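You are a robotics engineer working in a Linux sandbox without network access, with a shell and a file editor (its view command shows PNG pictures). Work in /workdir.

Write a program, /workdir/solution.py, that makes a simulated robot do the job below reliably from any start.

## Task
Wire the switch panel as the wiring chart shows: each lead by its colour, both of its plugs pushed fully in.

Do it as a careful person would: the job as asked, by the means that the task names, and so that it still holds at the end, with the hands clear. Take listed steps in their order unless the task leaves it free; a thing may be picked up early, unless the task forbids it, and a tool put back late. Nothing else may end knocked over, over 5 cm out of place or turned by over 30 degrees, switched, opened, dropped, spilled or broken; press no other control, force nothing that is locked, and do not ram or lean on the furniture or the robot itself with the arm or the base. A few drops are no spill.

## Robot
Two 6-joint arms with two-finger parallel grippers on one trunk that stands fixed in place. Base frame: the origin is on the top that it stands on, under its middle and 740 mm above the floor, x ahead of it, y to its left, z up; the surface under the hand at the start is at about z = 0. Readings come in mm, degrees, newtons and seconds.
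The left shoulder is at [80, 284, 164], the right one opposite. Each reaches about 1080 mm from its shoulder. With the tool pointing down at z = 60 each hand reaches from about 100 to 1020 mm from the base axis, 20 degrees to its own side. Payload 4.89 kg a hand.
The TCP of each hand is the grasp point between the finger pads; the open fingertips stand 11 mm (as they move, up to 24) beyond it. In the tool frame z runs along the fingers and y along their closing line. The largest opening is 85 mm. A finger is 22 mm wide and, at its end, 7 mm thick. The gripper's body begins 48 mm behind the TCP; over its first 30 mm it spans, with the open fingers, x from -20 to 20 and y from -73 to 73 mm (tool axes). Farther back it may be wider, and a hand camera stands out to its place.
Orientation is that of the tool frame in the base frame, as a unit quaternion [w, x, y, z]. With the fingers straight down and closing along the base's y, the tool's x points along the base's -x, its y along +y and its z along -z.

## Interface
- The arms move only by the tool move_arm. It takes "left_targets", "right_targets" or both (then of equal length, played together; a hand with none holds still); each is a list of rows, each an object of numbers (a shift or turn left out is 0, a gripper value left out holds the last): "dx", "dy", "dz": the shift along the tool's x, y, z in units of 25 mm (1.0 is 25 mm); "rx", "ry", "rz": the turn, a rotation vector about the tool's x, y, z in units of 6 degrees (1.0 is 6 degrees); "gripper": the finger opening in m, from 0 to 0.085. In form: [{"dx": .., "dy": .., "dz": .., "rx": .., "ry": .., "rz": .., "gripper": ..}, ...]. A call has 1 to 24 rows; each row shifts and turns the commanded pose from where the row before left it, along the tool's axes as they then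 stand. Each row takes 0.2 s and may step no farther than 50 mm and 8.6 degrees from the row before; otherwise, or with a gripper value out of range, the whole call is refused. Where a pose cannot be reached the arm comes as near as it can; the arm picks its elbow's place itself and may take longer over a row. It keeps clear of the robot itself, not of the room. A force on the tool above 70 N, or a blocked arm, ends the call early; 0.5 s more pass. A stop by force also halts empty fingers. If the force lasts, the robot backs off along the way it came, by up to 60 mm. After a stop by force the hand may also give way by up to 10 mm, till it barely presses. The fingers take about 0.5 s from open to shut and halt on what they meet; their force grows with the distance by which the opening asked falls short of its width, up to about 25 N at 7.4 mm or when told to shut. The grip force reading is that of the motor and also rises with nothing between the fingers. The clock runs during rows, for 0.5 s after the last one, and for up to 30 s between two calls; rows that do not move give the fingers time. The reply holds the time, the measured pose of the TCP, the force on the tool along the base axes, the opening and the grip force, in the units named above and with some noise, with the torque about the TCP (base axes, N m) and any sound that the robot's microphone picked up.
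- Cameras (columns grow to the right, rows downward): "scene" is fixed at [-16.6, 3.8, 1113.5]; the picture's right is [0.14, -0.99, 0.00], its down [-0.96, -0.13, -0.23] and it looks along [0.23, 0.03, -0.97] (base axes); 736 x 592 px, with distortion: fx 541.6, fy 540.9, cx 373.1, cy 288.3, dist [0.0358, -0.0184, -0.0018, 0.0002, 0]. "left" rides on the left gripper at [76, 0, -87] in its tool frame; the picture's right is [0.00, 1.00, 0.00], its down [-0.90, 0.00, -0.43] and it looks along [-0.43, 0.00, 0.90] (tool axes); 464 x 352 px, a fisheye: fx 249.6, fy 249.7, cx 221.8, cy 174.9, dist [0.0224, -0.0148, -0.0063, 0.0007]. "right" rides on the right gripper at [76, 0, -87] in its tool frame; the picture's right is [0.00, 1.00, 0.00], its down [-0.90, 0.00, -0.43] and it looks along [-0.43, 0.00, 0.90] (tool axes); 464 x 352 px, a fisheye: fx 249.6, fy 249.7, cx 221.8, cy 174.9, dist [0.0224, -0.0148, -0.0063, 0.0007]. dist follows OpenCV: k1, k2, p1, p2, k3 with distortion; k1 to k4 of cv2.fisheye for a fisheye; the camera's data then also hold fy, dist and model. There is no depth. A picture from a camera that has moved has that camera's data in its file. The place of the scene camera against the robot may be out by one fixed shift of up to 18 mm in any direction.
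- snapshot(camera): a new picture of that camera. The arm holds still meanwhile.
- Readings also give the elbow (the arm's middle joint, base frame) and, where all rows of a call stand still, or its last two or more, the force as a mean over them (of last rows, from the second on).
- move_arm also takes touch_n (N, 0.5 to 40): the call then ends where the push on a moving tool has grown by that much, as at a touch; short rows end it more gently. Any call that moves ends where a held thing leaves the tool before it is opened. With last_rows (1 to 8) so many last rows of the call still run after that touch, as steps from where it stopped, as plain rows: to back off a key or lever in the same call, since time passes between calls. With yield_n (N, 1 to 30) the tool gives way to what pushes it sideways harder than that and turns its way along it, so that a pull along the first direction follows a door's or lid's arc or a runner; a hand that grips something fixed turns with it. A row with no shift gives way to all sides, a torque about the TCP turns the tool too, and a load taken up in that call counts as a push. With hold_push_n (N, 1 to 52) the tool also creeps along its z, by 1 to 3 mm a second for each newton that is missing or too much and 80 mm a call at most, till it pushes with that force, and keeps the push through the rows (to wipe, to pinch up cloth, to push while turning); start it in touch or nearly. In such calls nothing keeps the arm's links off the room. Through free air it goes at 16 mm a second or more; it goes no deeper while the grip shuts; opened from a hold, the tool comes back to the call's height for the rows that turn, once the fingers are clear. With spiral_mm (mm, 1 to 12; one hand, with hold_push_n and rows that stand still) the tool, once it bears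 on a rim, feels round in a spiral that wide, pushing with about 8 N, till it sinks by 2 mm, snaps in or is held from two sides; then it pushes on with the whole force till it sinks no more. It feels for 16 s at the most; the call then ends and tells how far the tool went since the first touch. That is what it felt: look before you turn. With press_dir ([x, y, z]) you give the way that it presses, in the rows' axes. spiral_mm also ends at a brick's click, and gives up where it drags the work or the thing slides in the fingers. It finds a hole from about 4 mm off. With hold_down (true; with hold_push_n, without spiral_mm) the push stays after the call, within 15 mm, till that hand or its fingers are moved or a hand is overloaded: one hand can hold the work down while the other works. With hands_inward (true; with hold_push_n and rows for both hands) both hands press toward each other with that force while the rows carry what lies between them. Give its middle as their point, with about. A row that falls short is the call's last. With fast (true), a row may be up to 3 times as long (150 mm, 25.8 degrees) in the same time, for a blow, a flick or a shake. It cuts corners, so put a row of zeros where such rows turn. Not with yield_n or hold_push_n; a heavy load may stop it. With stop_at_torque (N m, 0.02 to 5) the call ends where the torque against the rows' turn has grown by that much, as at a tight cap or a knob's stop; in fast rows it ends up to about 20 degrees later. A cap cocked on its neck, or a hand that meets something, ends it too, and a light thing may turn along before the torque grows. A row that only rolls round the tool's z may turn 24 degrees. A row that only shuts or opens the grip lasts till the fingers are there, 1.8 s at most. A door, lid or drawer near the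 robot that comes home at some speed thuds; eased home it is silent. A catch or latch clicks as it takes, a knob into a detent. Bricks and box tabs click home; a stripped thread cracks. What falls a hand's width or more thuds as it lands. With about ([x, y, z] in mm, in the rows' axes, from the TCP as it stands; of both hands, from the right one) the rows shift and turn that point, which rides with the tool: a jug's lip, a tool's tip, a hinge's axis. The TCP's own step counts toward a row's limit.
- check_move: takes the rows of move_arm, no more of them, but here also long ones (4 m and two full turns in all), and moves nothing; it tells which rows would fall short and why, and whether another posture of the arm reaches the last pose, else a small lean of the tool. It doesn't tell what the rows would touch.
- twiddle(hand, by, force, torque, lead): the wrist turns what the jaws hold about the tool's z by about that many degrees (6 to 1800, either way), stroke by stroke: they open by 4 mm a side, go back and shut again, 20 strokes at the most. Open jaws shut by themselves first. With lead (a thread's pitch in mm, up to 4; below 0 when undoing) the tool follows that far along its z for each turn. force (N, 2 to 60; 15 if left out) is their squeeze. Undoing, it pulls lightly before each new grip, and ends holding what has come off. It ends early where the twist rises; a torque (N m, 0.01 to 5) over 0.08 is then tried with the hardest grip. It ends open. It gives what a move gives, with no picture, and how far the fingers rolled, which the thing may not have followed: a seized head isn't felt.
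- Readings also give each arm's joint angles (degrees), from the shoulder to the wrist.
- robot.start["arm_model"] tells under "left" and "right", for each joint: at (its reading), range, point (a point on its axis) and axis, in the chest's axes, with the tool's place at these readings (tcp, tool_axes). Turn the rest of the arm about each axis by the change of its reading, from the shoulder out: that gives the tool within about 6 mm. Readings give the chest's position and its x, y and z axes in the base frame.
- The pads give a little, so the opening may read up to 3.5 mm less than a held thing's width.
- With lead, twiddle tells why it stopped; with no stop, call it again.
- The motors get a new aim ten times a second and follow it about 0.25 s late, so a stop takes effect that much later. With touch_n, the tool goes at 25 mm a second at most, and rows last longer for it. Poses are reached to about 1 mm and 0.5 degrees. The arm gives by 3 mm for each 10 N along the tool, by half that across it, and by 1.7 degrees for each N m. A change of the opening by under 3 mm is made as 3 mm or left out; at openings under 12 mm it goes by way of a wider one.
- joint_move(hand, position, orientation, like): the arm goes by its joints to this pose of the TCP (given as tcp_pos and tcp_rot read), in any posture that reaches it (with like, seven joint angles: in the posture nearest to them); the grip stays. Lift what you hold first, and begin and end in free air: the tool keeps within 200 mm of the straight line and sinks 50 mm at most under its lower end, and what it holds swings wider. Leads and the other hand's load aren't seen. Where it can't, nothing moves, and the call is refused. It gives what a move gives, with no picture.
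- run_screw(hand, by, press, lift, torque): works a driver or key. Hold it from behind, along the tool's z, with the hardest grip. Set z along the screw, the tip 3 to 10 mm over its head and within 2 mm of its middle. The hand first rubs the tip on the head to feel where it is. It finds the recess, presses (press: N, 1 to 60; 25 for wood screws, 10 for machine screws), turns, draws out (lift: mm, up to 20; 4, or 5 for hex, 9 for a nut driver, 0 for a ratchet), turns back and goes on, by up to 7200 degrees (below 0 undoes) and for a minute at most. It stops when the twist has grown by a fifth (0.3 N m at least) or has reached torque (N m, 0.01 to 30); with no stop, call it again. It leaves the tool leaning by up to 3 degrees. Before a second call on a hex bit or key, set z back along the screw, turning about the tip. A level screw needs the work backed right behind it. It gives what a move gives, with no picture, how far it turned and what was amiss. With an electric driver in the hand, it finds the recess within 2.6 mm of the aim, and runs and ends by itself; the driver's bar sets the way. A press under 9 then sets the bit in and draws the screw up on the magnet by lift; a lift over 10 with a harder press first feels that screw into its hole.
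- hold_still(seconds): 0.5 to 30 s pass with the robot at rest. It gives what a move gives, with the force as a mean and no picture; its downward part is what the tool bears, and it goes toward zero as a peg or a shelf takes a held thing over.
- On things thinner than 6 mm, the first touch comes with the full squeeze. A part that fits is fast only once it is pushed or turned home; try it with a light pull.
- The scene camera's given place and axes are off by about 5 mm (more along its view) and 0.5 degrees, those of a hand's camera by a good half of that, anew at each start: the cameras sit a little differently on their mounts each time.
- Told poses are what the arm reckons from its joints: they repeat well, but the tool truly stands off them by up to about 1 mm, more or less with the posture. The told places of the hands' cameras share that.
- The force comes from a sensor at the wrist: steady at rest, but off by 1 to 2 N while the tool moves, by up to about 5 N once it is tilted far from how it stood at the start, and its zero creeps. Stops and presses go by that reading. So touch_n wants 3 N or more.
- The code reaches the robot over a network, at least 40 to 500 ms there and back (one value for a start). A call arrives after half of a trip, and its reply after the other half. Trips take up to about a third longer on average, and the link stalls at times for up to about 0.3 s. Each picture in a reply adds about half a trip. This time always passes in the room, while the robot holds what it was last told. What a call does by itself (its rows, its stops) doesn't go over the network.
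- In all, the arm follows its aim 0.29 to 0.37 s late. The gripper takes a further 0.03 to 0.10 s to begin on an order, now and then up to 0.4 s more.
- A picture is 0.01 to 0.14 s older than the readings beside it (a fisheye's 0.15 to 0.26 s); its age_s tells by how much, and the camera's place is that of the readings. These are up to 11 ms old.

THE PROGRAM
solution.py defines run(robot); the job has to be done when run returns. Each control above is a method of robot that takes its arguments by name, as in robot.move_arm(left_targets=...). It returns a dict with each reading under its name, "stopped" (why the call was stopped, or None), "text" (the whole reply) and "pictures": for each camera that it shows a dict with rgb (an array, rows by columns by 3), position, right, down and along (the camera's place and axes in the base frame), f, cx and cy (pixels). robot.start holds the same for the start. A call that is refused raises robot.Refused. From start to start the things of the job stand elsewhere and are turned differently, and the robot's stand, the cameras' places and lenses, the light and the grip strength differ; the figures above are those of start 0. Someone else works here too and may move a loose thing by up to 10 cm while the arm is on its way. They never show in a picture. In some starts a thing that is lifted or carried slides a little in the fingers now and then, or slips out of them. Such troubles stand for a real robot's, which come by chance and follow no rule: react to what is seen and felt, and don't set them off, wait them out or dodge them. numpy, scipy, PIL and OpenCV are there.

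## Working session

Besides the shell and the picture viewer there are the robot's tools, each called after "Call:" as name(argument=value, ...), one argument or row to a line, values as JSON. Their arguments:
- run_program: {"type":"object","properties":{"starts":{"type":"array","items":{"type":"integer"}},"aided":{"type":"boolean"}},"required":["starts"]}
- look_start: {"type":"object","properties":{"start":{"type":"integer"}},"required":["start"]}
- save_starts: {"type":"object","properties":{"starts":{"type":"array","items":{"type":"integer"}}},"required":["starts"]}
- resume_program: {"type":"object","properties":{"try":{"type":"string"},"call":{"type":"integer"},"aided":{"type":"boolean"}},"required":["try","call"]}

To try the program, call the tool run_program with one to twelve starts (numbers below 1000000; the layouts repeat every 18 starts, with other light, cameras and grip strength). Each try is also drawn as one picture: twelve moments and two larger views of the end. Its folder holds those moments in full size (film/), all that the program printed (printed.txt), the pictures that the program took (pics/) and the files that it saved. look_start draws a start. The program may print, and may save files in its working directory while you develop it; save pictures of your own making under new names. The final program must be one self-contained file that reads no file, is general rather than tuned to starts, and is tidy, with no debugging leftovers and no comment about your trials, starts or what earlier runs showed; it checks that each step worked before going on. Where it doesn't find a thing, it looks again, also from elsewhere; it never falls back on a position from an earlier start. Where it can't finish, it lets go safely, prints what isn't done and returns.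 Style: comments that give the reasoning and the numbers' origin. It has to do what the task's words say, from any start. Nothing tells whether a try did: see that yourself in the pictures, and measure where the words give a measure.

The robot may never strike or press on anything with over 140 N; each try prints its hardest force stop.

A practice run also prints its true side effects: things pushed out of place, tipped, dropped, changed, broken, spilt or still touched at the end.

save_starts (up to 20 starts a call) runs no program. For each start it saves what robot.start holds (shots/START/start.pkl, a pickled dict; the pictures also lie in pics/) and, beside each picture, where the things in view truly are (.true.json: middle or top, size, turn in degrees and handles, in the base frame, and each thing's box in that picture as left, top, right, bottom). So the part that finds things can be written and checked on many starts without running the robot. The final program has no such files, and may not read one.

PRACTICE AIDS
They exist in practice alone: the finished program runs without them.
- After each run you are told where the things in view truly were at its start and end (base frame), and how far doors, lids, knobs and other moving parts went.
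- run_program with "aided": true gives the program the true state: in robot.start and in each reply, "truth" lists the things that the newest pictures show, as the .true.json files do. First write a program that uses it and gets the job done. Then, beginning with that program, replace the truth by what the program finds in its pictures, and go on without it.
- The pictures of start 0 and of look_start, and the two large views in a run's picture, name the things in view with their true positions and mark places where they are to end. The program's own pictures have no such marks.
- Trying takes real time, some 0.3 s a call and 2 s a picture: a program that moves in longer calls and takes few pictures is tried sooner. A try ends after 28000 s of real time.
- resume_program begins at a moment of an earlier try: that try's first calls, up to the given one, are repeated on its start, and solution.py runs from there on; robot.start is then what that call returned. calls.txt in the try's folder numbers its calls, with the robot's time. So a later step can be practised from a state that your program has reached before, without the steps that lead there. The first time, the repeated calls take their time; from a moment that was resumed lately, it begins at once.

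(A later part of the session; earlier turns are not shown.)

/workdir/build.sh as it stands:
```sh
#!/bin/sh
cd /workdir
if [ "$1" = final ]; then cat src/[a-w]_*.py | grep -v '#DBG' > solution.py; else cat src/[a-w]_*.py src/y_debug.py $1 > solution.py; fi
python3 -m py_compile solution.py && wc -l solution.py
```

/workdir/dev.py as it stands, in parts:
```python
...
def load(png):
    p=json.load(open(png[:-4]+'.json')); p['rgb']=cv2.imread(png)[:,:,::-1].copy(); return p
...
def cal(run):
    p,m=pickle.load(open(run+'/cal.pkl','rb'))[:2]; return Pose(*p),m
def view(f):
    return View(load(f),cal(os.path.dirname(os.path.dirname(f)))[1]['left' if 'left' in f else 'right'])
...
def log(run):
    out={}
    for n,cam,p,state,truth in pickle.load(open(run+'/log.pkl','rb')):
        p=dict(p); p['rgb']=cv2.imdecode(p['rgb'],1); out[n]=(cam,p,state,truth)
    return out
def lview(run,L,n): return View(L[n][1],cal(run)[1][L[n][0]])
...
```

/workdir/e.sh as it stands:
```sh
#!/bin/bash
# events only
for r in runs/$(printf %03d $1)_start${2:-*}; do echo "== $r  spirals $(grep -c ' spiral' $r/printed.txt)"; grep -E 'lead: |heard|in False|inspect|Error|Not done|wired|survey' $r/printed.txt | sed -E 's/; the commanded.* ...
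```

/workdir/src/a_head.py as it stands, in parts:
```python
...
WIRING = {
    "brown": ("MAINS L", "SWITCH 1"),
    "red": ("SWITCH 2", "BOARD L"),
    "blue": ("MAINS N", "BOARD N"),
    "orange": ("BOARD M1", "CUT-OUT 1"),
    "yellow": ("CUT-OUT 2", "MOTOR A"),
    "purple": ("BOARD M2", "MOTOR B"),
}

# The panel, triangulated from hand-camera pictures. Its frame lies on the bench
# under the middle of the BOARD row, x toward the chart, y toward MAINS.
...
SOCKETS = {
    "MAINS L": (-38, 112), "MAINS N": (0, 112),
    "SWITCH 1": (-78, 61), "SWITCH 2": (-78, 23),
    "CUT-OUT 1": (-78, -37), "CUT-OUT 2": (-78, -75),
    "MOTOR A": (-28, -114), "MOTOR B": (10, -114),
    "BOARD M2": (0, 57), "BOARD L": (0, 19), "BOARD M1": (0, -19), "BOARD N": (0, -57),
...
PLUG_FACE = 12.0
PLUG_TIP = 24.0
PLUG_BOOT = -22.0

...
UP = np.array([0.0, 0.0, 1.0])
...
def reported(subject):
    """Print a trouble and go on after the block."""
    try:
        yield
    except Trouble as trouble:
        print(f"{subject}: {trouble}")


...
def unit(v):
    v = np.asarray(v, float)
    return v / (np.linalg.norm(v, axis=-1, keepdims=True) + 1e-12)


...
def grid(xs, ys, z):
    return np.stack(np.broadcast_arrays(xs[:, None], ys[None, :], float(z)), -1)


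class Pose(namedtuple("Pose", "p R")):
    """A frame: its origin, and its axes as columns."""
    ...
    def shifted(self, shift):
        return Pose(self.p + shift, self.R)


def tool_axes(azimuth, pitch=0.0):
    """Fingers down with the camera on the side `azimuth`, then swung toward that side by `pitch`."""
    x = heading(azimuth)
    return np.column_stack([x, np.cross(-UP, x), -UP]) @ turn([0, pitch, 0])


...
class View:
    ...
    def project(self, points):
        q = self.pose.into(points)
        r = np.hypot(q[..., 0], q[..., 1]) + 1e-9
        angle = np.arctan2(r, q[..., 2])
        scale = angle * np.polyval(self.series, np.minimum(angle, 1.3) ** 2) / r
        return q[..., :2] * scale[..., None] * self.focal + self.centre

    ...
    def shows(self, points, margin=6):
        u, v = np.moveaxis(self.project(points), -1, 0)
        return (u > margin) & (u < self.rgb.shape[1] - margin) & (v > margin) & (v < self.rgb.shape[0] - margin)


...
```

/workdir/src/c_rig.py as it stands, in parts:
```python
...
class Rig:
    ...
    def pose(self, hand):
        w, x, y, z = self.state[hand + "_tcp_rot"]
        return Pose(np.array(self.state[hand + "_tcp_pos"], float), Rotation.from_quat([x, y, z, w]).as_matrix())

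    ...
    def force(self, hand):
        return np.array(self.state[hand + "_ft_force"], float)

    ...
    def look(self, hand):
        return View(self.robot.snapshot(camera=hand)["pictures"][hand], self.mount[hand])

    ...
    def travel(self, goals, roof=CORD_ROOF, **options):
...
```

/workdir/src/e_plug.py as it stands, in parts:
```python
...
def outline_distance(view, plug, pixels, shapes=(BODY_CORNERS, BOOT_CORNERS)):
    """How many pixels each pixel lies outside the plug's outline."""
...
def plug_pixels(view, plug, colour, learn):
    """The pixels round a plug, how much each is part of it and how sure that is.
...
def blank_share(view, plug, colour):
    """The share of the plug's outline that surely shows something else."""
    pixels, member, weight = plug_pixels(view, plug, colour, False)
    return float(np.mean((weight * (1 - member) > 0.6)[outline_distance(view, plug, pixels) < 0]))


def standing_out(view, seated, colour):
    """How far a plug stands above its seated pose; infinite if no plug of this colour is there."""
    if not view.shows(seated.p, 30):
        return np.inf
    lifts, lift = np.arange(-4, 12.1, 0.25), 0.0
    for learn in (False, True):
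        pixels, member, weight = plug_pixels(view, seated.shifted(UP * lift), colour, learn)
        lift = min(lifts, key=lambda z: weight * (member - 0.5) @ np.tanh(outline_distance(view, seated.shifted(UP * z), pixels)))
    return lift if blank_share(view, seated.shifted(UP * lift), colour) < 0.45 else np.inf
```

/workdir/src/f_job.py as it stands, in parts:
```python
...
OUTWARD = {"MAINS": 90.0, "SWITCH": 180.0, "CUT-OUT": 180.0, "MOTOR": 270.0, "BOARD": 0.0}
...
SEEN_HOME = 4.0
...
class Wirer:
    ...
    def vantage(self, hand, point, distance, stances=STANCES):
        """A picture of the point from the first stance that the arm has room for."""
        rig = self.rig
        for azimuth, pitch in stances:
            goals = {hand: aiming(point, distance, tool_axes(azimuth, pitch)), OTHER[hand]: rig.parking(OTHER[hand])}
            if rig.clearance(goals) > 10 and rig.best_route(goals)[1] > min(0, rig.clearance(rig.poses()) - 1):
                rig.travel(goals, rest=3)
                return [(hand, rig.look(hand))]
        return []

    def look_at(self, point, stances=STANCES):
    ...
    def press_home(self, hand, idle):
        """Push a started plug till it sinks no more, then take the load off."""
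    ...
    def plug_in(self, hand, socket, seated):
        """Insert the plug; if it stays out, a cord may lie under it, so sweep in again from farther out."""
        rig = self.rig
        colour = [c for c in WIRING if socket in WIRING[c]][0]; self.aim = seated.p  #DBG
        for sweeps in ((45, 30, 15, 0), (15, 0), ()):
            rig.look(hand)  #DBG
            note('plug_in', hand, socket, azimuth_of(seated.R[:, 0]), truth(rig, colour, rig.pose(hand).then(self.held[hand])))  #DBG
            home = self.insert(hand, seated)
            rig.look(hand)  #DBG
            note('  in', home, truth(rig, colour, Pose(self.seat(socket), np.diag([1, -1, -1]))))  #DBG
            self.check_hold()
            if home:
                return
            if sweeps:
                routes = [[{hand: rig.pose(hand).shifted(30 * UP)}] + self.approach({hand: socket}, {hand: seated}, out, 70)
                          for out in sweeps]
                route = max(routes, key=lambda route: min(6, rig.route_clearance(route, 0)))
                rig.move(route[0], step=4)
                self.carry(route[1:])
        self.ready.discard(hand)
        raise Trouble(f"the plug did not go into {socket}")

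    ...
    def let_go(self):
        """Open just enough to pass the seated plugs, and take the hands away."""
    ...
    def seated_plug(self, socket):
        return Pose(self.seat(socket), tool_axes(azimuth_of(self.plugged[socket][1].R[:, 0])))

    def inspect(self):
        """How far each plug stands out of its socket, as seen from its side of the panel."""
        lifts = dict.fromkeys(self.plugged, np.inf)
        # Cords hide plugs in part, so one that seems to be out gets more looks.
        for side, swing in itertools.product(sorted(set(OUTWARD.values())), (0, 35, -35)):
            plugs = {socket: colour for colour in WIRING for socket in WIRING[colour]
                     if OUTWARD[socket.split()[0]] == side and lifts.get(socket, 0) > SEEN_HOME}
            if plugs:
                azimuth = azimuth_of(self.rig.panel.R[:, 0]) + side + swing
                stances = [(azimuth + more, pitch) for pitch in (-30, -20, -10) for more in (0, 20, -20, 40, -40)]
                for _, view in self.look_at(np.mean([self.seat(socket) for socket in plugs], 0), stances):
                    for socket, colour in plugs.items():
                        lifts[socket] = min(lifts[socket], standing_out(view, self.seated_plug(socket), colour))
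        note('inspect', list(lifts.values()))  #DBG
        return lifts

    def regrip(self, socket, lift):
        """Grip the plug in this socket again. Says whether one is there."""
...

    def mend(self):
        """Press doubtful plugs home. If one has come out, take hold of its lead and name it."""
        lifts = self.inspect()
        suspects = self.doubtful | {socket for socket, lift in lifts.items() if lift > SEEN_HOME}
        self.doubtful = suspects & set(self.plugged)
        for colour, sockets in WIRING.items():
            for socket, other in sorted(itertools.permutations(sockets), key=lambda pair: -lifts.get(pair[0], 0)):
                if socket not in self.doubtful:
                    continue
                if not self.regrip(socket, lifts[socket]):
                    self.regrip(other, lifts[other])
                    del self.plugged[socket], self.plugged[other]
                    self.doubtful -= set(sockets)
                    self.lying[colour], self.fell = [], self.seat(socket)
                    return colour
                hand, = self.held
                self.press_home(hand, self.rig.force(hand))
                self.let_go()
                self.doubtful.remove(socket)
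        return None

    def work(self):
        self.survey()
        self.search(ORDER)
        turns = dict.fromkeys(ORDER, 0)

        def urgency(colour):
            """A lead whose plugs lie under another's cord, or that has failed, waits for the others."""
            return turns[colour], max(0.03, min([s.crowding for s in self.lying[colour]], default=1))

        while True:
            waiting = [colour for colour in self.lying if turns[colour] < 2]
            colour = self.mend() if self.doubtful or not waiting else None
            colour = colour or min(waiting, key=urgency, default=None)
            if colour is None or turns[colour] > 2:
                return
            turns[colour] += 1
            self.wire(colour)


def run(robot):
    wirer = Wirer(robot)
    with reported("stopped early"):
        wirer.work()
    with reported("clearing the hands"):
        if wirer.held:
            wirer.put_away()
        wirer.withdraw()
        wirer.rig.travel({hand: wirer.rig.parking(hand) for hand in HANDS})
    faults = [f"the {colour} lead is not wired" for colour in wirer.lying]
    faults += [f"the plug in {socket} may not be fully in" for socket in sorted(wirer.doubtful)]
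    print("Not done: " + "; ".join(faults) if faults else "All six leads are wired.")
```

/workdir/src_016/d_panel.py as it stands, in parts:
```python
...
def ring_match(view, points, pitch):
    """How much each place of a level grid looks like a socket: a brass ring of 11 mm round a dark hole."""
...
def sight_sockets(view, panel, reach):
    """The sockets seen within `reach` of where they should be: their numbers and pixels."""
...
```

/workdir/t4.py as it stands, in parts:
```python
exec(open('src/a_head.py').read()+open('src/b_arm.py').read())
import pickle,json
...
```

```bash
cd /workdir; python3 - <<'E'
import re
s=open('src/f_job.py').read()
s=s.replace('''                rig.travel(goals, rest=3)
                return [(hand, rig.look(hand))]
        return []
''','''                with reported("on the way to a picture"):
                    rig.travel(goals, rest=3)
                    return [(hand, rig.look(hand))]
                break
        return []
''')
old=s[s.index("    def mend(self):"):s.index("    def work(self):")]
new='''    def mend(self):
        """Press doubtful plugs home. If one has come out, take hold of its lead and name it."""
        lifts = self.inspect()
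        self.doubtful |= {socket for socket, lift in lifts.items() if lift > SEEN_HOME}
        for socket in sorted(self.doubtful, key=lifts.get, reverse=True):
            colour = COLOUR_AT[socket]
            with reported(f"plug in {socket}"):
                if not self.regrip(socket, lifts[socket]):
                    other, = set(WIRING[colour]) - {socket}
                    with reported(f"plug in {other}"):
                        self.regrip(other, lifts[other])
                    del self.plugged[socket], self.plugged[other]
                    self.doubtful -= {socket, other}
                    self.lying[colour], self.fell = [], self.seat(socket)
                    return colour
                hand, = self.held
                self.press_home(hand, self.rig.force(hand))
                self.doubtful.remove(socket)
            if self.held:
                self.let_go()
        return None

'''
s=s.replace(old,new)
s=s.replace('''            plugs = {socket: colour for colour in WIRING for socket in WIRING[colour]
                     if OUTWARD[socket.split()[0]] == side and lifts.get(socket, 0) > SEEN_HOME}
''','''            plugs = [socket for socket in lifts if OUTWARD[socket.split()[0]] == side and lifts[socket] > SEEN_HOME]
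''')
s=s.replace('''                    for socket, colour in plugs.items():
                        lifts[socket] = min(lifts[socket], standing_out(view, self.seated_plug(socket), colour))
''','''                    for socket in plugs:
                        lifts[socket] = min(lifts[socket], standing_out(view, self.seated_plug(socket), COLOUR_AT[socket]))
''')
s=s.replace('''colour = [c for c in WIRING if socket in WIRING[c]][0];''','''colour = COLOUR_AT[socket];''')
s=s.replace('''    wirer = Wirer(robot)
    with reported("stopped early"):
        wirer.work()
''','''    wirer, faults = Wirer(robot), ["the panel is not checked"]
    with reported("stopped early"):
        wirer.work()
        faults = []
''')
s=s.replace('''    faults = [f"the {colour} lead''','''    faults += [f"the {colour} lead''')
open('src/f_job.py','w').write(s)
s=open('src/a_head.py').read()
s=s.replace('''    "purple": ("BOARD M2", "MOTOR B"),
}
''','''    "purple": ("BOARD M2", "MOTOR B"),
}
COLOUR_AT = {socket: colour for colour, sockets in WIRING.items() for socket in sockets}
''').replace("PLUG_TIP = 24.0\n","")
open('src/a_head.py','w').write(s)
E
grep -n PLUG_TIP src/*.py; ./build.sh
cat > t23.py <<'E'
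from dev import *
for run in sorted(glob.glob('runs/01[036]_start*')):
    try: L=log(run); panel=Pose(cal(run)[0].p*(1,1,0),cal(run)[0].R)
    except Exception: continue
    out=[]
    for n in sorted(L)[2:8]:
        v=lview(run,L,n)
        for s,c in COLOUR_AT.items():
            seat=Pose(panel.out((*SOCKETS[s],42)),tool_axes(0))
            l=standing_out(v,seat,c)
            if l<np.inf: out.append('%s %.1f/%.2f'%(s,l,blank_share(v,seat.shifted(UP*l),c)))
    print(run[5:],out)
E
python3 t23.py
```

```text
1526 solution.py
010_start0 ['MAINS L 12.0/0.17', 'MAINS N -3.2/0.05', 'CUT-OUT 1 -1.2/0.16', 'CUT-OUT 2 8.8/0.18', 'MOTOR A 12.0/0.25', 'CUT-OUT 1 2.2/0.29', 'CUT-OUT 2 1.8/0.40', 'CUT-OUT 1 11.8/0.42', 'CUT-OUT 2 12.0/0.03', 'MAINS L 11.8/0.39', 'MAINS N -3.5/0.08', 'CUT-OUT 1 -1.5/0.00', 'CUT-OUT 2 -2.2/0.01', 'MOTOR A -0.5/0.00', 'MOTOR B 12.0/0.28', 'MAINS L 8.2/0.18', 'MAINS N 11.8/0.17', 'CUT-OUT 1 4.0/0.28', 'MAINS L 12.0/0.16', 'MAINS N -3.8/0.04', 'CUT-OUT 1 1.5/0.18', 'CUT-OUT 2 9.5/0.22']
010_start1 ['MAINS L 12.0/0.20', 'MAINS N -2.8/0.19', 'CUT-OUT 2 -1.0/0.12', 'CUT-OUT 1 -1.8/0.24', 'CUT-OUT 2 -0.2/0.21', 'CUT-OUT 1 -3.0/0.18', 'CUT-OUT 2 -1.2/0.16', 'MAINS L 12.0/0.42', 'MAINS N -4.0/0.19', 'CUT-OUT 1 -2.2/0.06', 'CUT-OUT 2 -4.0/0.01', 'MAINS L 10.5/0.19', 'MAINS N 12.0/0.18', 'BOARD M1 -4.0/0.34', 'CUT-OUT 1 -0.5/0.17', 'MOTOR B 12.0/0.19', 'MAINS L 12.0/0.17', 'MAINS N -3.2/0.07', 'CUT-OUT 1 -2.2/0.10', 'CUT-OUT 2 9.5/0.19', 'MOTOR A 12.0/0.22']
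010_start2 ['MAINS L 12.0/0.23', 'MAINS N -3.2/0.18', 'CUT-OUT 1 -2.0/0.12', 'CUT-OUT 2 11.0/0.28', 'CUT-OUT 1 -2.2/0.27', 'CUT-OUT 2 -0.2/0.37', 'CUT-OUT 2 12.0/0.14', 'MAINS L 12.0/0.38', 'MAINS N -4.0/0.10', 'CUT-OUT 1 12.0/0.25', 'CUT-OUT 2 5.2/0.15', 'MOTOR A 12.0/0.12', 'MOTOR B 12.0/0.39', 'MAINS L 9.2/0.23', 'MAINS N 12.0/0.27', 'CUT-OUT 1 -0.2/0.25', 'MAINS L 12.0/0.22', 'MAINS N -2.8/0.20', 'CUT-OUT 1 -1.8/0.16', 'CUT-OUT 2 9.8/0.17']
010_start4 ['MAINS L 12.0/0.22', 'MAINS N -2.2/0.16', 'CUT-OUT 1 -0.8/0.39', 'CUT-OUT 2 11.0/0.26', 'CUT-OUT 1 -1.2/0.31', 'CUT-OUT 2 -0.5/0.24', 'CUT-OUT 1 -4.0/0.24', 'CUT-OUT 2 12.0/0.16', 'CUT-OUT 1 -3.5/0.12', 'CUT-OUT 2 -4.0/0.04', 'MAINS L 6.2/0.31', 'MAINS N 5.5/0.31', 'BOARD M1 -4.0/0.36', 'CUT-OUT 1 0.0/0.13', 'MAINS L 12.0/0.16', 'MAINS N -2.0/0.07', 'CUT-OUT 1 -0.8/0.06', 'CUT-OUT 2 5.5/0.18', 'MOTOR A 12.0/0.31']
013_start0 ['MAINS L 12.0/0.09', 'MAINS N -3.5/0.02', 'CUT-OUT 1 -1.0/0.11', 'CUT-OUT 2 4.8/0.23', 'MOTOR A 12.0/0.25', 'CUT-OUT 1 -0.5/0.30', 'CUT-OUT 2 1.0/0.41', 'MAINS L 8.2/0.22', 'MAINS N 12.0/0.19', 'CUT-OUT 1 6.8/0.32', 'MAINS L 12.0/0.07', 'MAINS N -3.0/0.03', 'CUT-OUT 1 0.5/0.17', 'CUT-OUT 2 5.8/0.20', 'CUT-OUT 1 12.0/0.14', 'CUT-OUT 2 -4.0/0.33']
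013_start1 ['MAINS L 12.0/0.12', 'MAINS N -2.0/0.20', 'CUT-OUT 1 -1.8/0.07', 'CUT-OUT 2 -1.0/0.14', 'CUT-OUT 1 -2.0/0.42', 'CUT-OUT 2 0.2/0.22', 'MAINS L 11.2/0.21', 'MAINS N 12.0/0.20', 'BOARD M1 -4.0/0.35', 'CUT-OUT 1 -0.2/0.16', 'MOTOR B 10.2/0.44', 'MAINS L 12.0/0.09', 'MAINS N -3.2/0.04', 'CUT-OUT 1 -2.0/0.07', 'CUT-OUT 2 5.8/0.16', 'MOTOR A 12.0/0.15', 'CUT-OUT 1 12.0/0.09', 'CUT-OUT 2 -4.0/0.29', 'MAINS N 0.0/0.44']
013_start15 ['MAINS L 12.0/0.12', 'MAINS N -0.8/0.23', 'CUT-OUT 1 0.8/0.41', 'CUT-OUT 2 6.0/0.27', 'CUT-OUT 1 1.0/0.22', 'CUT-OUT 2 8.0/0.31', 'MAINS L 5.0/0.35', 'MAINS N 4.8/0.33', 'BOARD M1 -4.0/0.35', 'MAINS L 12.0/0.10', 'MAINS N -3.5/0.09', 'CUT-OUT 1 -0.5/0.10', 'CUT-OUT 2 -1.0/0.13', 'CUT-OUT 1 -0.2/0.07', 'CUT-OUT 2 -4.0/0.11', 'MAINS N 1.0/0.41']
013_start2 ['MAINS L 12.0/0.14', 'MAINS N -2.8/0.13', 'CUT-OUT 1 -2.0/0.09', 'CUT-OUT 2 9.8/0.24', 'CUT-OUT 1 -2.8/0.24', 'CUT-OUT 2 -0.8/0.35', 'MAINS L 12.0/0.26', 'MAINS N 11.8/0.24', 'BOARD M1 -4.0/0.44', 'CUT-OUT 1 -1.8/0.16', 'MAINS L 12.0/0.15', 'MAINS N -2.0/0.24', 'CUT-OUT 1 -4.0/0.12', 'CUT-OUT 2 10.2/0.17', 'CUT-OUT 1 12.0/0.14', 'MAINS L 4.5/0.44']
013_start3 ['MAINS L 12.0/0.08', 'MAINS N -1.2/0.22', 'CUT-OUT 1 -0.2/0.05', 'CUT-OUT 2 -0.8/0.17', 'CUT-OUT 1 2.8/0.08', 'CUT-OUT 2 4.0/0.19', 'MAINS L 3.8/0.33', 'MAINS N 10.2/0.24', 'BOARD M1 -1.2/0.42', 'CUT-OUT 1 2.5/0.11', 'MAINS L 12.0/0.12', 'MAINS N -2.0/0.12', 'CUT-OUT 1 -0.5/0.06', 'CUT-OUT 2 -1.0/0.11', 'CUT-OUT 1 1.0/0.03', 'CUT-OUT 2 -4.0/0.09', 'MAINS L 6.2/0.45', 'MAINS N 0.8/0.43']
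013_start5 ['MAINS L 12.0/0.10', 'MAINS N -2.8/0.04', 'CUT-OUT 1 -1.2/0.15', 'CUT-OUT 2 3.0/0.29', 'MOTOR A 12.0/0.15', 'CUT-OUT 1 0.0/0.25', 'CUT-OUT 2 -1.8/0.42', 'MAINS L 3.8/0.33', 'MAINS N 5.2/0.30', 'CUT-OUT 1 -0.2/0.19', 'MOTOR B 4.5/0.25', 'MAINS L 10.8/0.06', 'MAINS N 10.8/0.27', 'CUT-OUT 1 -0.5/0.13', 'CUT-OUT 2 3.0/0.26', 'MOTOR A 12.0/0.17', 'MOTOR B 12.0/0.45', 'CUT-OUT 1 12.0/0.14', 'MAINS L 4.5/0.43', 'MAINS N 2.2/0.42']
016_start0 ['MAINS L 12.0/0.09', 'MAINS N -3.5/0.03', 'CUT-OUT 1 -1.5/0.11', 'CUT-OUT 2 6.2/0.21', 'MOTOR A 12.0/0.18', 'CUT-OUT 1 2.5/0.31', 'CUT-OUT 2 1.5/0.40', 'MAINS L 6.0/0.26', 'MAINS N 5.8/0.24', 'CUT-OUT 1 6.5/0.32', 'MAINS L 12.0/0.08', 'MAINS N -3.5/0.04', 'CUT-OUT 1 -1.5/0.17', 'CUT-OUT 2 6.0/0.19', 'CUT-OUT 1 12.0/0.16', 'CUT-OUT 2 -4.0/0.29']
016_start11 ['MAINS L 12.0/0.08', 'CUT-OUT 1 0.5/0.08', 'CUT-OUT 2 3.0/0.16', 'CUT-OUT 1 0.0/0.05', 'CUT-OUT 2 0.0/0.20', 'MAINS L 5.2/0.39', 'MAINS N 6.5/0.36', 'BOARD M1 -4.0/0.38', 'CUT-OUT 1 4.2/0.39', 'MAINS L 11.8/0.12', 'CUT-OUT 1 1.8/0.39', 'CUT-OUT 2 7.2/0.42', 'CUT-OUT 1 3.2/0.35']
016_start14 ['MAINS L 12.0/0.09', 'MAINS N -3.5/0.07', 'CUT-OUT 1 -1.8/0.08', 'CUT-OUT 2 5.5/0.16', 'CUT-OUT 1 0.0/0.24', 'CUT-OUT 2 3.2/0.22', 'MAINS L 11.0/0.26', 'MAINS N 10.0/0.22', 'BOARD M1 -1.8/0.39', 'CUT-OUT 1 2.2/0.43', 'CUT-OUT 2 3.0/0.44', 'MAINS L 12.0/0.10', 'MAINS N -4.0/0.05', 'CUT-OUT 1 0.0/0.16', 'CUT-OUT 2 7.0/0.28', 'CUT-OUT 1 12.0/0.21']
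016_start15 ['MAINS L 12.0/0.12', 'MAINS N -1.2/0.23', 'CUT-OUT 1 0.2/0.26', 'CUT-OUT 2 7.0/0.26', 'CUT-OUT 1 1.0/0.12', 'CUT-OUT 2 7.8/0.29', 'MAINS L 9.2/0.27', 'MAINS N 11.8/0.24', 'BOARD M1 -4.0/0.35', 'MAINS L 12.0/0.12', 'MAINS N -2.5/0.13', 'CUT-OUT 1 -0.8/0.08', 'CUT-OUT 2 -1.0/0.14', 'CUT-OUT 1 -1.0/0.07', 'CUT-OUT 2 -4.0/0.13', 'MAINS N 1.5/0.41']
016_start2 ['MAINS L 12.0/0.13', 'MAINS N -2.5/0.13', 'CUT-OUT 1 -2.2/0.08', 'CUT-OUT 2 11.0/0.25', 'CUT-OUT 1 -2.8/0.26', 'CUT-OUT 2 -0.5/0.37', 'MAINS L 12.0/0.24', 'MAINS N 12.0/0.23', 'CUT-OUT 1 -1.0/0.19', 'MAINS L 12.0/0.15', 'MAINS N -2.2/0.21', 'CUT-OUT 1 -4.0/0.11', 'CUT-OUT 2 9.0/0.13', 'CUT-OUT 1 12.0/0.19', 'MAINS L 5.0/0.43', 'MAINS N 2.2/0.45']
016_start5 ['MAINS L 11.5/0.07', 'MAINS N -3.0/0.02', 'CUT-OUT 1 -1.2/0.15', 'CUT-OUT 2 3.5/0.27', 'MOTOR A 12.0/0.17', 'CUT-OUT 1 1.5/0.27', 'CUT-OUT 2 -1.5/0.43', 'MAINS L 4.5/0.34', 'MAINS N 4.2/0.30', 'CUT-OUT 1 1.2/0.16', 'MOTOR B 10.8/0.14', 'MAINS L 12.0/0.06', 'MAINS N 11.2/0.30', 'CUT-OUT 1 -0.5/0.13', 'CUT-OUT 2 3.0/0.25', 'MOTOR A 12.0/0.17', 'MOTOR B 12.0/0.44', 'CUT-OUT 1 12.0/0.15', 'MAINS N 2.0/0.43']
```

```bash
cd /workdir; cat > t23.py <<'E'
from dev import *
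from collections import defaultdict
R=defaultdict(list); ims=[]
def crop(v,seat):
    u,w=v.project(seat.p).astype(int); im=cv2.resize(v.rgb[w-28:w+28,u-28:u+28],None,fx=2,fy=2,interpolation=cv2.INTER_CUBIC); return im
for run in sorted(glob.glob('runs/01[036]_start*')):
    try: L=log(run); panel=Pose(cal(run)[0].p*(1,1,0),cal(run)[0].R)
    except Exception: continue
    ns=[(n,0) for n in sorted(L)[2:8]]
    if run[5:] in ('016_start0','016_start2','016_start5','016_start14'):
        last=max(k[0] for k in pickle.load(open(run+'/marks.pkl','rb')))
        ns+=[(n,1) for n in sorted(L) if n>last and L[n][2][L[n][0]+'_tcp_pos'][2]>190]
    for n,full in ns:
        v=lview(run,L,n)
        for s,c in COLOUR_AT.items():
            seat=Pose(panel.out((*SOCKETS[s],42)),tool_axes(0))
            if not v.shows(seat.p,30): continue
            o=np.arange(-8.5,8.6,.25); ring=ring_match(v,seat.p-12*UP+grid(o,o,0),.25).max()
            px,m,w=plug_pixels(v,seat,c,False); like=m[outline_distance(v,seat,px)<0].mean()
            R[s,full].append((ring,like,np.degrees(np.arccos(-unit(seat.p-v.pose.p)[2]))))
            if run[5:]=='016_start2' and (full or n==sorted(L)[5]): ims.append(crop(v,seat))
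for s in COLOUR_AT:
    a,b=np.array(R[s,0]),np.array(R[s,1])
    print('%-10s empty ring %s like %s | full ring %s like %s'%(s,np.percentile(a[:,0],[2,10,50]),np.percentile(a[:,1],[50,90,100]),np.percentile(b[:,0],[50,90,100]),np.percentile(b[:,1],[0,10,50])))
ims+= [ims[0]*0]*(-len(ims)%12)
cv2.imwrite('v/a.png',np.vstack([np.hstack(ims[i:i+12]) for i in range(0,min(len(ims),72),12)])[...,::-1])
E
python3 t23.py
```

```text
MAINS L    empty ring [0.26 0.57 0.86] like [0.   0.   0.02] | full ring [0.26 0.38 0.46] like [0.37 0.49 0.63]
SWITCH 1   empty ring [0.73 0.84 0.96] like [0.   0.01 0.04] | full ring [0.23 0.35 0.57] like [0.13 0.25 0.75]
SWITCH 2   empty ring [0.66 0.79 0.95] like [0. 0. 0.] | full ring [0.28 0.47 0.5 ] like [0.48 0.73 0.9 ]
BOARD L    empty ring [0.54 0.8  0.92] like [0. 0. 0.] | full ring [0.18 0.53 0.56] like [0.3  0.47 0.67]
MAINS N    empty ring [0.02 0.32 0.82] like [0. 0. 0.] | full ring [0.   0.26 0.32] like [0.04 0.07 0.73]
BOARD N    empty ring [0.77 0.87 0.95] like [0. 0. 0.] | full ring [0.01 0.33 0.41] like [0.01 0.05 0.73]
BOARD M1   empty ring [0.07 0.87 0.94] like [0.36 0.51 0.59] | full ring [0.31 0.52 0.59] like [0.12 0.19 0.51]
CUT-OUT 1  empty ring [0.  0.3 0.8] like [0.21 0.51 0.66] | full ring [0.22 0.45 0.52] like [0.21 0.31 0.77]
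CUT-OUT 2  empty ring [0.   0.19 0.7 ] like [0.07 0.44 0.61] | full ring [0.24 0.35 0.49] like [0.15 0.45 0.88]
MOTOR A    empty ring [0.69 0.79 0.91] like [0.   0.06 0.14] | full ring [0.24 0.37 0.39] like [0.48 0.52 0.81]
BOARD M2   empty ring [0.68 0.78 0.91] like [0. 0. 0.] | full ring [0.21 0.43 0.46] like [0.04 0.17 0.7 ]
MOTOR B    empty ring [0.73 0.76 0.9 ] like [0. 0. 0.] | full ring [0.   0.06 0.21] like [0.41 0.47 0.85]
```

View /workdir/v/a.png

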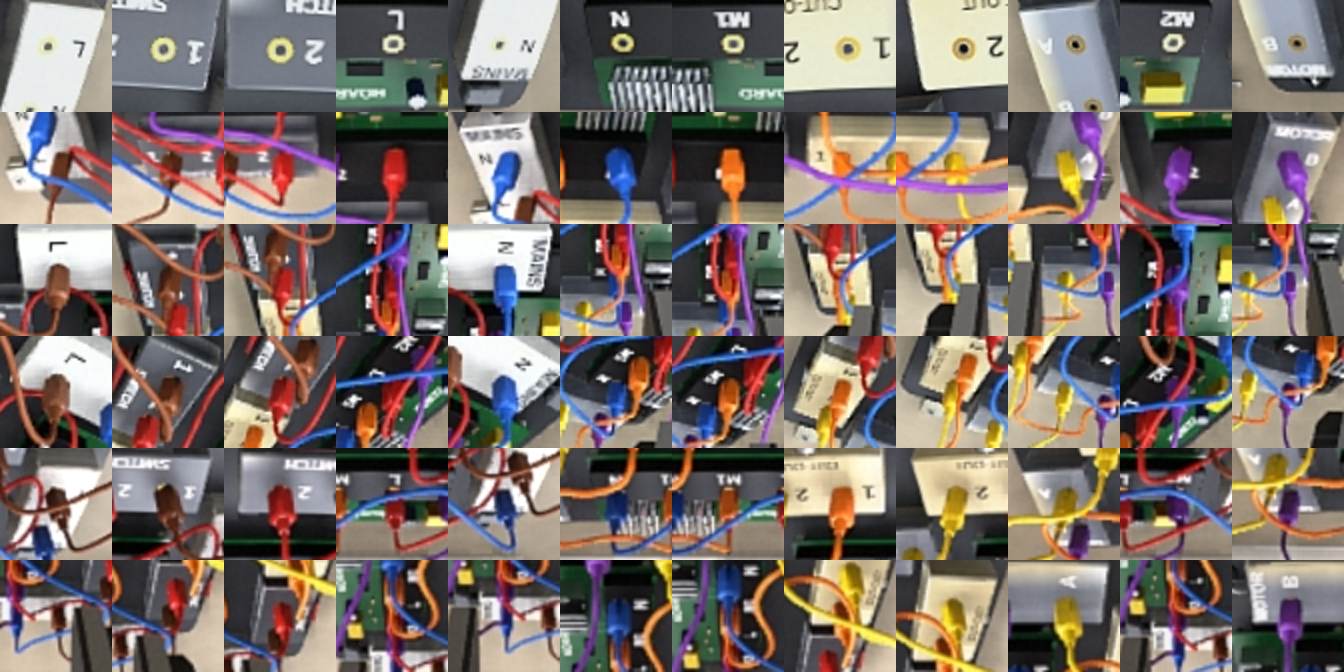

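```bash
cd /workdir; sed -i 's/like=m\[outline_distance(v,seat,px)<0\].mean()/d=outline_distance(v,seat,px); like=m[d<0].mean()-np.median(m[d>2.5])/' t23.py; sed -i 's/^    a,b=np.array(R\[s,0\]),np.array(R\[s,1\])/    a,b=np.array(R[s,0]),np.array(R[s,1]); print(((a[:,0]<.62)\&(a[:,1]>.35)).sum(),len(a),end=" ")/' t23.py; python3 t23.py
```

```text
0 80 MAINS L    empty ring [0.26 0.57 0.86] like [0.   0.   0.02] | full ring [0.26 0.38 0.46] like [0.37 0.49 0.63]
0 92 SWITCH 1   empty ring [0.73 0.84 0.96] like [0.   0.01 0.04] | full ring [0.23 0.35 0.57] like [0.13 0.25 0.75]
0 96 SWITCH 2   empty ring [0.66 0.79 0.95] like [0. 0. 0.] | full ring [0.28 0.47 0.5 ] like [0.48 0.73 0.89]
0 96 BOARD L    empty ring [0.54 0.8  0.92] like [0. 0. 0.] | full ring [0.18 0.53 0.56] like [0.3  0.47 0.67]
0 80 MAINS N    empty ring [0.02 0.32 0.82] like [0. 0. 0.] | full ring [0.   0.26 0.32] like [0.04 0.07 0.73]
0 84 BOARD N    empty ring [0.77 0.87 0.95] like [0. 0. 0.] | full ring [0.01 0.33 0.41] like [0.01 0.05 0.73]
0 84 BOARD M1   empty ring [0.07 0.87 0.94] like [0.36 0.51 0.59] | full ring [0.31 0.52 0.59] like [0.12 0.19 0.51]
0 84 CUT-OUT 1  empty ring [0.  0.3 0.8] like [0.17 0.26 0.32] | full ring [0.22 0.45 0.52] like [-0.02  0.22  0.52]
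0 69 CUT-OUT 2  empty ring [0.   0.19 0.7 ] like [0.05 0.11 0.27] | full ring [0.24 0.35 0.49] like [0.15 0.45 0.74]
0 52 MOTOR A    empty ring [0.69 0.79 0.91] like [0.   0.06 0.14] | full ring [0.24 0.37 0.39] like [0.48 0.52 0.81]
0 92 BOARD M2   empty ring [0.68 0.78 0.91] like [0. 0. 0.] | full ring [0.21 0.43 0.46] like [0.04 0.17 0.7 ]
0 67 MOTOR B    empty ring [0.73 0.76 0.9 ] like [0. 0. 0.] | full ring [0.   0.06 0.21] like [0.41 0.47 0.85]
```

```bash
cd /workdir; python3 - <<'E'
s=open('src/e_plug.py').read()
old=s[s.index("def standing_out"):]
new='''def standing_out(view, seated, colour):
    """How far a plug stands above its seated pose; infinite if no plug of this colour is seen there."""
    if not view.shows(seated.p, 30):
        return np.inf
    lifts, lift = np.arange(-4, 12.1, 0.25), 0.0
    for learn in (False, True):
        pixels, member, weight = plug_pixels(view, seated.shifted(UP * lift), colour, learn)
        outside = outline_distance(view, seated, pixels)
        # A plug differs from what is round it by 0.5 to 0.9; the bare cream block by 0.3 at the most.
        if member[outside < 0].mean() - np.median(member[outside > 2.5]) < 0.33:
            return np.inf
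        lift = min(lifts, key=lambda z: weight * (member - 0.5) @ np.tanh(outline_distance(view, seated.shifted(UP * z), pixels)))
    return lift


'''
s=s.replace(old,new); open('src/e_plug.py','w').write(s)
s=open('src/f_job.py').read()
s=s.replace('''                    for socket in plugs:
                        lifts[socket] = min(''','''                    empty = [list(SOCKETS)[number] for number in sight_sockets(view, self.rig.panel, 3)[0]]
                    for socket in set(plugs) - set(empty):
                        lifts[socket] = min(''')
open('src/f_job.py','w').write(s)
E
tail -c 200 src/e_plug.py | cat -A | tail -4; ./build.sh
```

```text
        lift = min(lifts, key=lambda z: weight * (member - 0.5) @ np.tanh(outline_distance(view, seated.shifted(UP * z), pixels)))$
    return lift$
$
$
1531 solution.py
```

Call:
run_program(
  starts=[15,11,6,7],
  aided=true,
)

```text
start 15: the program ran to its end; ended at 1012 s after 505 calls; force stops 0; side effects: none; picture: runs/023_start15/film.png
truly, at the start (base frame, mm): brown lead middle [29.0, 243.0, 3.0]; brown plug middle [56.0, 162.0, 6.0], turned -54.0 degrees; brown plug middle [92.0, 186.0, 6.0], turned -62.0 degrees; red lead middle [86.0, -245.0, 3.0]; red plug middle [25.0, -184.0, 6.0], turned -60.0 degrees; red plug middle [63.0, -162.0, 6.0], turned -58.0 degrees; blue lead middle [252.0, 299.0, 3.0]; blue plug middle [205.0, 227.0, 6.0], turned -106.0 degrees; blue plug middle [247.0, 213.0, 6.0], turned -111.0 degrees; orange lead middle [223.0, -325.0, 3.0]; orange plug middle [211.0, -240.0, 6.0], turned -103.0 degrees; orange plug middle [255.0, -246.0, 6.0], turned -99.0 degrees; yellow lead middle [322.0, 273.0, 3.0]; yellow plug middle [340.0, 189.0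, 6.0], turned -64.0 degrees; yellow plug middle [379.0, 209.0, 6.0], turned -69.0 degrees; purple lead middle [316.0, -376.0, 3.0]
truly, at the end (base frame, mm): brown lead middle [212.0, 50.0, 107.0]; brown plug middle [203.0, 82.0, 41.0], turned 71.0 degrees; brown plug middle [163.0, 31.0, 41.0], turned -64.0 degrees; red lead middle [217.0, 1.0, 67.0]; red plug middle [241.0, -11.0, 41.0], turned 164.0 degrees; red plug middle [163.0, -7.0, 41.0], turned -107.0 degrees; blue lead middle [208.0, -6.0, 81.0]; blue plug middle [241.0, -87.0, 41.0], turned -46.0 degrees; blue plug middle [241.0, 82.0, 41.0], turned 75.0 degrees; orange lead middle [216.0, -93.0, 75.0]; orange plug middle [163.0, -67.0, 41.0], turned 50.0 degrees; orange plug middle [241.0, -49.0, 41.0], turned 172.0 degrees; yellow lead middle [218.0, -93.0, 92.0]; yellow plug middle [163.0, -105.0, 41.0], turned 176.0 degrees; yellow plug middle [213.0, -144.0, 41.0], turned -49.0 degrees; purple lead middle [213.0, -55.0, 84.0]

start 11: the program ran to its end; ended at 1683 s after 791 calls; force stops 0; side effects: none; picture: runs/023_start11/film.png
truly, at the start (base frame, mm): brown lead middle [205.0, 440.0, 3.0]; brown plug middle [232.0, 359.0, 6.0], turned -54.0 degrees; brown plug middle [269.0, 383.0, 6.0], turned -62.0 degrees; red lead middle [103.0, -249.0, 3.0]; red plug middle [107.0, -163.0, 6.0], turned -107.0 degrees; red plug middle [149.0, -177.0, 6.0], turned -105.0 degrees; blue lead middle [286.0, 359.0, 3.0]; blue plug middle [307.0, 276.0, 6.0], turned -59.0 degrees; blue plug middle [345.0, 297.0, 6.0], turned -64.0 degrees; orange lead middle [238.0, -227.0, 3.0]; orange plug middle [260.0, -144.0, 6.0], turned -125.0 degrees; orange plug middle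 [298.0, -166.0, 6.0], turned -121.0 degrees; yellow lead middle [476.0, 358.0, 3.0]; yellow plug middle [442.0, 279.0, 6.0], turned -99.0 degrees; yellow plug middle [486.0, 273.0, 6.0], turned -104.0 degrees; purple lead middle [439.0, -280.0, 3.0]
truly, at the end (base frame, mm): brown lead middle [308.0, 131.0, 76.0]; brown plug middle [303.0, 182.0, 41.0], turned -19.0 degrees; brown plug middle [263.0, 131.0, 41.0], turned 116.0 degrees; red lead middle [305.0, 47.0, 70.0]; red plug middle [263.0, 93.0, 41.0], turned -8.0 degrees; red plug middle [341.0, 89.0, 41.0], turned 178.0 degrees; blue lead middle [309.0, 95.0, 79.0]; blue plug middle [341.0, 13.0, 41.0], turned -46.0 degrees; blue plug middle [341.0, 182.0, 41.0], turned 89.0 degrees; orange lead middle [288.0, 80.0, 71.0]; orange plug middle [341.0, 51.0, 41.0], turned 180.0 degrees; orange plug middle [263.0, 33.0, 41.0], turned -6.0 degrees; yellow lead middle [308.0, 11.0, 98.0]; yellow plug middle [263.0, -5.0, 41.0], turned 161.0 degrees; yellow plug middle [313.0, -44.0, 41.0], turned -64.0 degrees; purple lead middle [370.0, 42.0, 90.0]

start 6: the program ran to its end; ended at 1175 s after 533 calls; force stops 0; side effects: none; picture: runs/023_start6/film.png
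truly, at the start (base frame, mm): brown lead middle [136.0, 237.0, 3.0]; brown plug middle [170.0, 158.0, 6.0], turned -49.0 degrees; brown plug middle [205.0, 186.0, 6.0], turned -57.0 degrees; red lead middle [275.0, -351.0, 3.0]; red plug middle [214.0, -290.0, 6.0], turned -12.0 degrees; red plug middle [252.0, -268.0, 6.0], turned 76.0 degrees; blue lead middle [281.0, 334.0, 3.0]; blue plug middle [258.0, 252.0, 6.0], turned -89.0 degrees; blue plug middle [302.0, 251.0, 6.0], turned -94.0 degrees; orange lead middle [291.0, -354.0, 5.0]; orange plug middle [300.0, -269.0, 6.0], turned -111.0 degrees; orange plug middle [341.0, -285.0, 6.0], turned -3.0 degrees; yellow lead middle [396.0, 325.0, 3.0]; yellow plug middle [402.0, 240.0, 6.0], turned -72.0 degrees; yellow plug middle [444.0, 254.0, 6.0], turned -77.0 degrees; purple lead middle [548.0, -307.0, 3.0]
truly, at the end (base frame, mm): brown lead middle [320.0, 36.0, 95.0]; brown plug middle [303.0, 82.0, 41.0], turned 71.0 degrees; brown plug middle [263.0, 31.0, 41.0], turned -139.0 degrees; red lead middle [302.0, 31.0, 58.0]; red plug middle [341.0, -11.0, 41.0], turned 177.0 degrees; red plug middle [263.0, -7.0, 41.0], turned 14.0 degrees; blue lead middle [308.0, -6.0, 77.0]; blue plug middle [341.0, -87.0, 41.0], turned -45.0 degrees; blue plug middle [341.0, 82.0, 41.0], turned 90.0 degrees; orange lead middle [312.0, -89.0, 68.0]; orange plug middle [263.0, -67.0, 41.0], turned -83.0 degrees; orange plug middle [341.0, -49.0, 41.0], turned 7.0 degrees; yellow lead middle [260.0, -151.0, 95.0]; yellow plug middle [313.0, -144.0, 41.0], turned -64.0 degrees; yellow plug middle [263.0, -105.0, 41.0], turned 161.0 degrees; purple lead middle [369.0, -59.0, 90.0]

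start 7: the program ran to its end; ended at 995 s after 511 calls; force stops 0; side effects: none; picture: runs/023_start7/film.png
truly, at the start (base frame, mm): brown lead middle [152.0, 275.0, 3.0]; brown plug middle [166.0, 191.0, 6.0], turned -100.0 degrees; red lead middle [167.0, -258.0, 3.0]; red plug middle [154.0, -173.0, 6.0], turned -97.0 degrees; red plug middle [198.0, -178.0, 6.0], turned -95.0 degrees; blue lead middle [261.0, 280.0, 3.0]; blue plug middle [219.0, 206.0, 6.0], turned -103.0 degrees; blue plug middle [261.0, 194.0, 6.0], turned -108.0 degrees; orange lead middle [290.0, -386.0, 3.0]; orange plug middle [307.0, -302.0, 6.0], turned -122.0 degrees; orange plug middle [347.0, -322.0, 6.0], turned -118.0 degrees; yellow lead middle [419.0, 288.0, 3.0]; yellow plug middle [374.0, 216.0, 6.0], turned -108.0 degrees; yellow plug middle [416.0, 203.0, 6.0], turned -113.0 degrees; purple lead middle [457.0, -367.0, 3.0]; purple plug middle [454.0, -281.0, 6.0], turned -108.0 degrees
truly, at the end (base frame, mm): brown lead middle [323.0, 37.0, 87.0]; brown plug middle [303.0, 82.0, 41.0], turned 71.0 degrees; brown plug middle [263.0, 31.0, 41.0], turned -139.0 degrees; red lead middle [310.0, 28.0, 69.0]; red plug middle [341.0, -11.0, 41.0], turned 177.0 degrees; red plug middle [263.0, -7.0, 41.0], turned -31.0 degrees; blue lead middle [308.0, -4.0, 77.0]; blue plug middle [341.0, -87.0, 41.0], turned -46.0 degrees; blue plug middle [341.0, 82.0, 41.0], turned 90.0 degrees; orange lead middle [291.0, -17.0, 77.0]; orange plug middle [341.0, -49.0, 41.0], turned -175.0 degrees; orange plug middle [263.0, -67.0, 41.0], turned 6.0 degrees; yellow lead middle [308.0, -90.0, 99.0]; yellow plug middle [263.0, -105.0, 41.0], turned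 161.0 degrees; yellow plug middle [313.0, -144.0, 41.0], turned -64.0 degrees; purple lead middle [369.0, -59.0, 91.0]
```

```bash
cd /workdir; sed -i "s/'lead: |heard|/'lead: |plug in |picture: |early|clearing|putting|out of reach|regrip|fallen|heard|/" e.sh; ./e.sh 23
```

```text
== runs/023_start11  spirals 5
brown lead: the plug was not caught by its faces
#422 in False TRUE d=[-3.2 -17.2 1.0] tilt 13 yaw -20.0
#437 in False TRUE d=[-6.2 -16.2 1.0] tilt 11 yaw -19.0
#452 in False TRUE d=[-6.2 -16.2 1.0] tilt 11 yaw -19.0
brown lead: the plug did not go into MAINS L
#465 right hand out of reach, approached as far as the arm can: row 2 (row 2: the arm would meet the other arm; short by 15.0 mm a
brown lead: the right hand fell short
#511 in False TRUE d=[-5.2 -16.2 2.0] tilt 22 yaw -21.0
#526 in False TRUE d=[-6.2 -17.2 2.0] tilt 20 yaw -20.0
#541 in False TRUE d=[-6.2 -17.2 2.0] tilt 20 yaw -19.0
brown lead: the plug did not go into MAINS L
2 brown lead: no room to catch the plug
brown lead: row 5 (left hand): the held thing left the tool
#790 inspect (1.50 2.50 2.00 2.00 3.25 2.50 1.50 3.50 1.50 3.50 3.75 1.50)
All six leads are wired.
== runs/023_start15  spirals 1
#504 inspect (2.50 1.00 2.25 0.75 3.75 1.50 1.50 3.25 3.25 2.00 3.50 2.00)
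All six leads are wired.
== runs/023_start6  spirals 1
orange lead: the plug was not caught by its faces
#532 inspect (0.50 3.25 3.75 -1.75 3.75 3.75 1.25 3.00 2.00 3.50 2.25 2.50)
All six leads are wired.
== runs/023_start7  spirals 2
#510 inspect (2.25 0.00 -0.75 2.75 4.00 0.25 0.25 3.25 3.75 2.75 2.00 3.50)
All six leads are wired.
```

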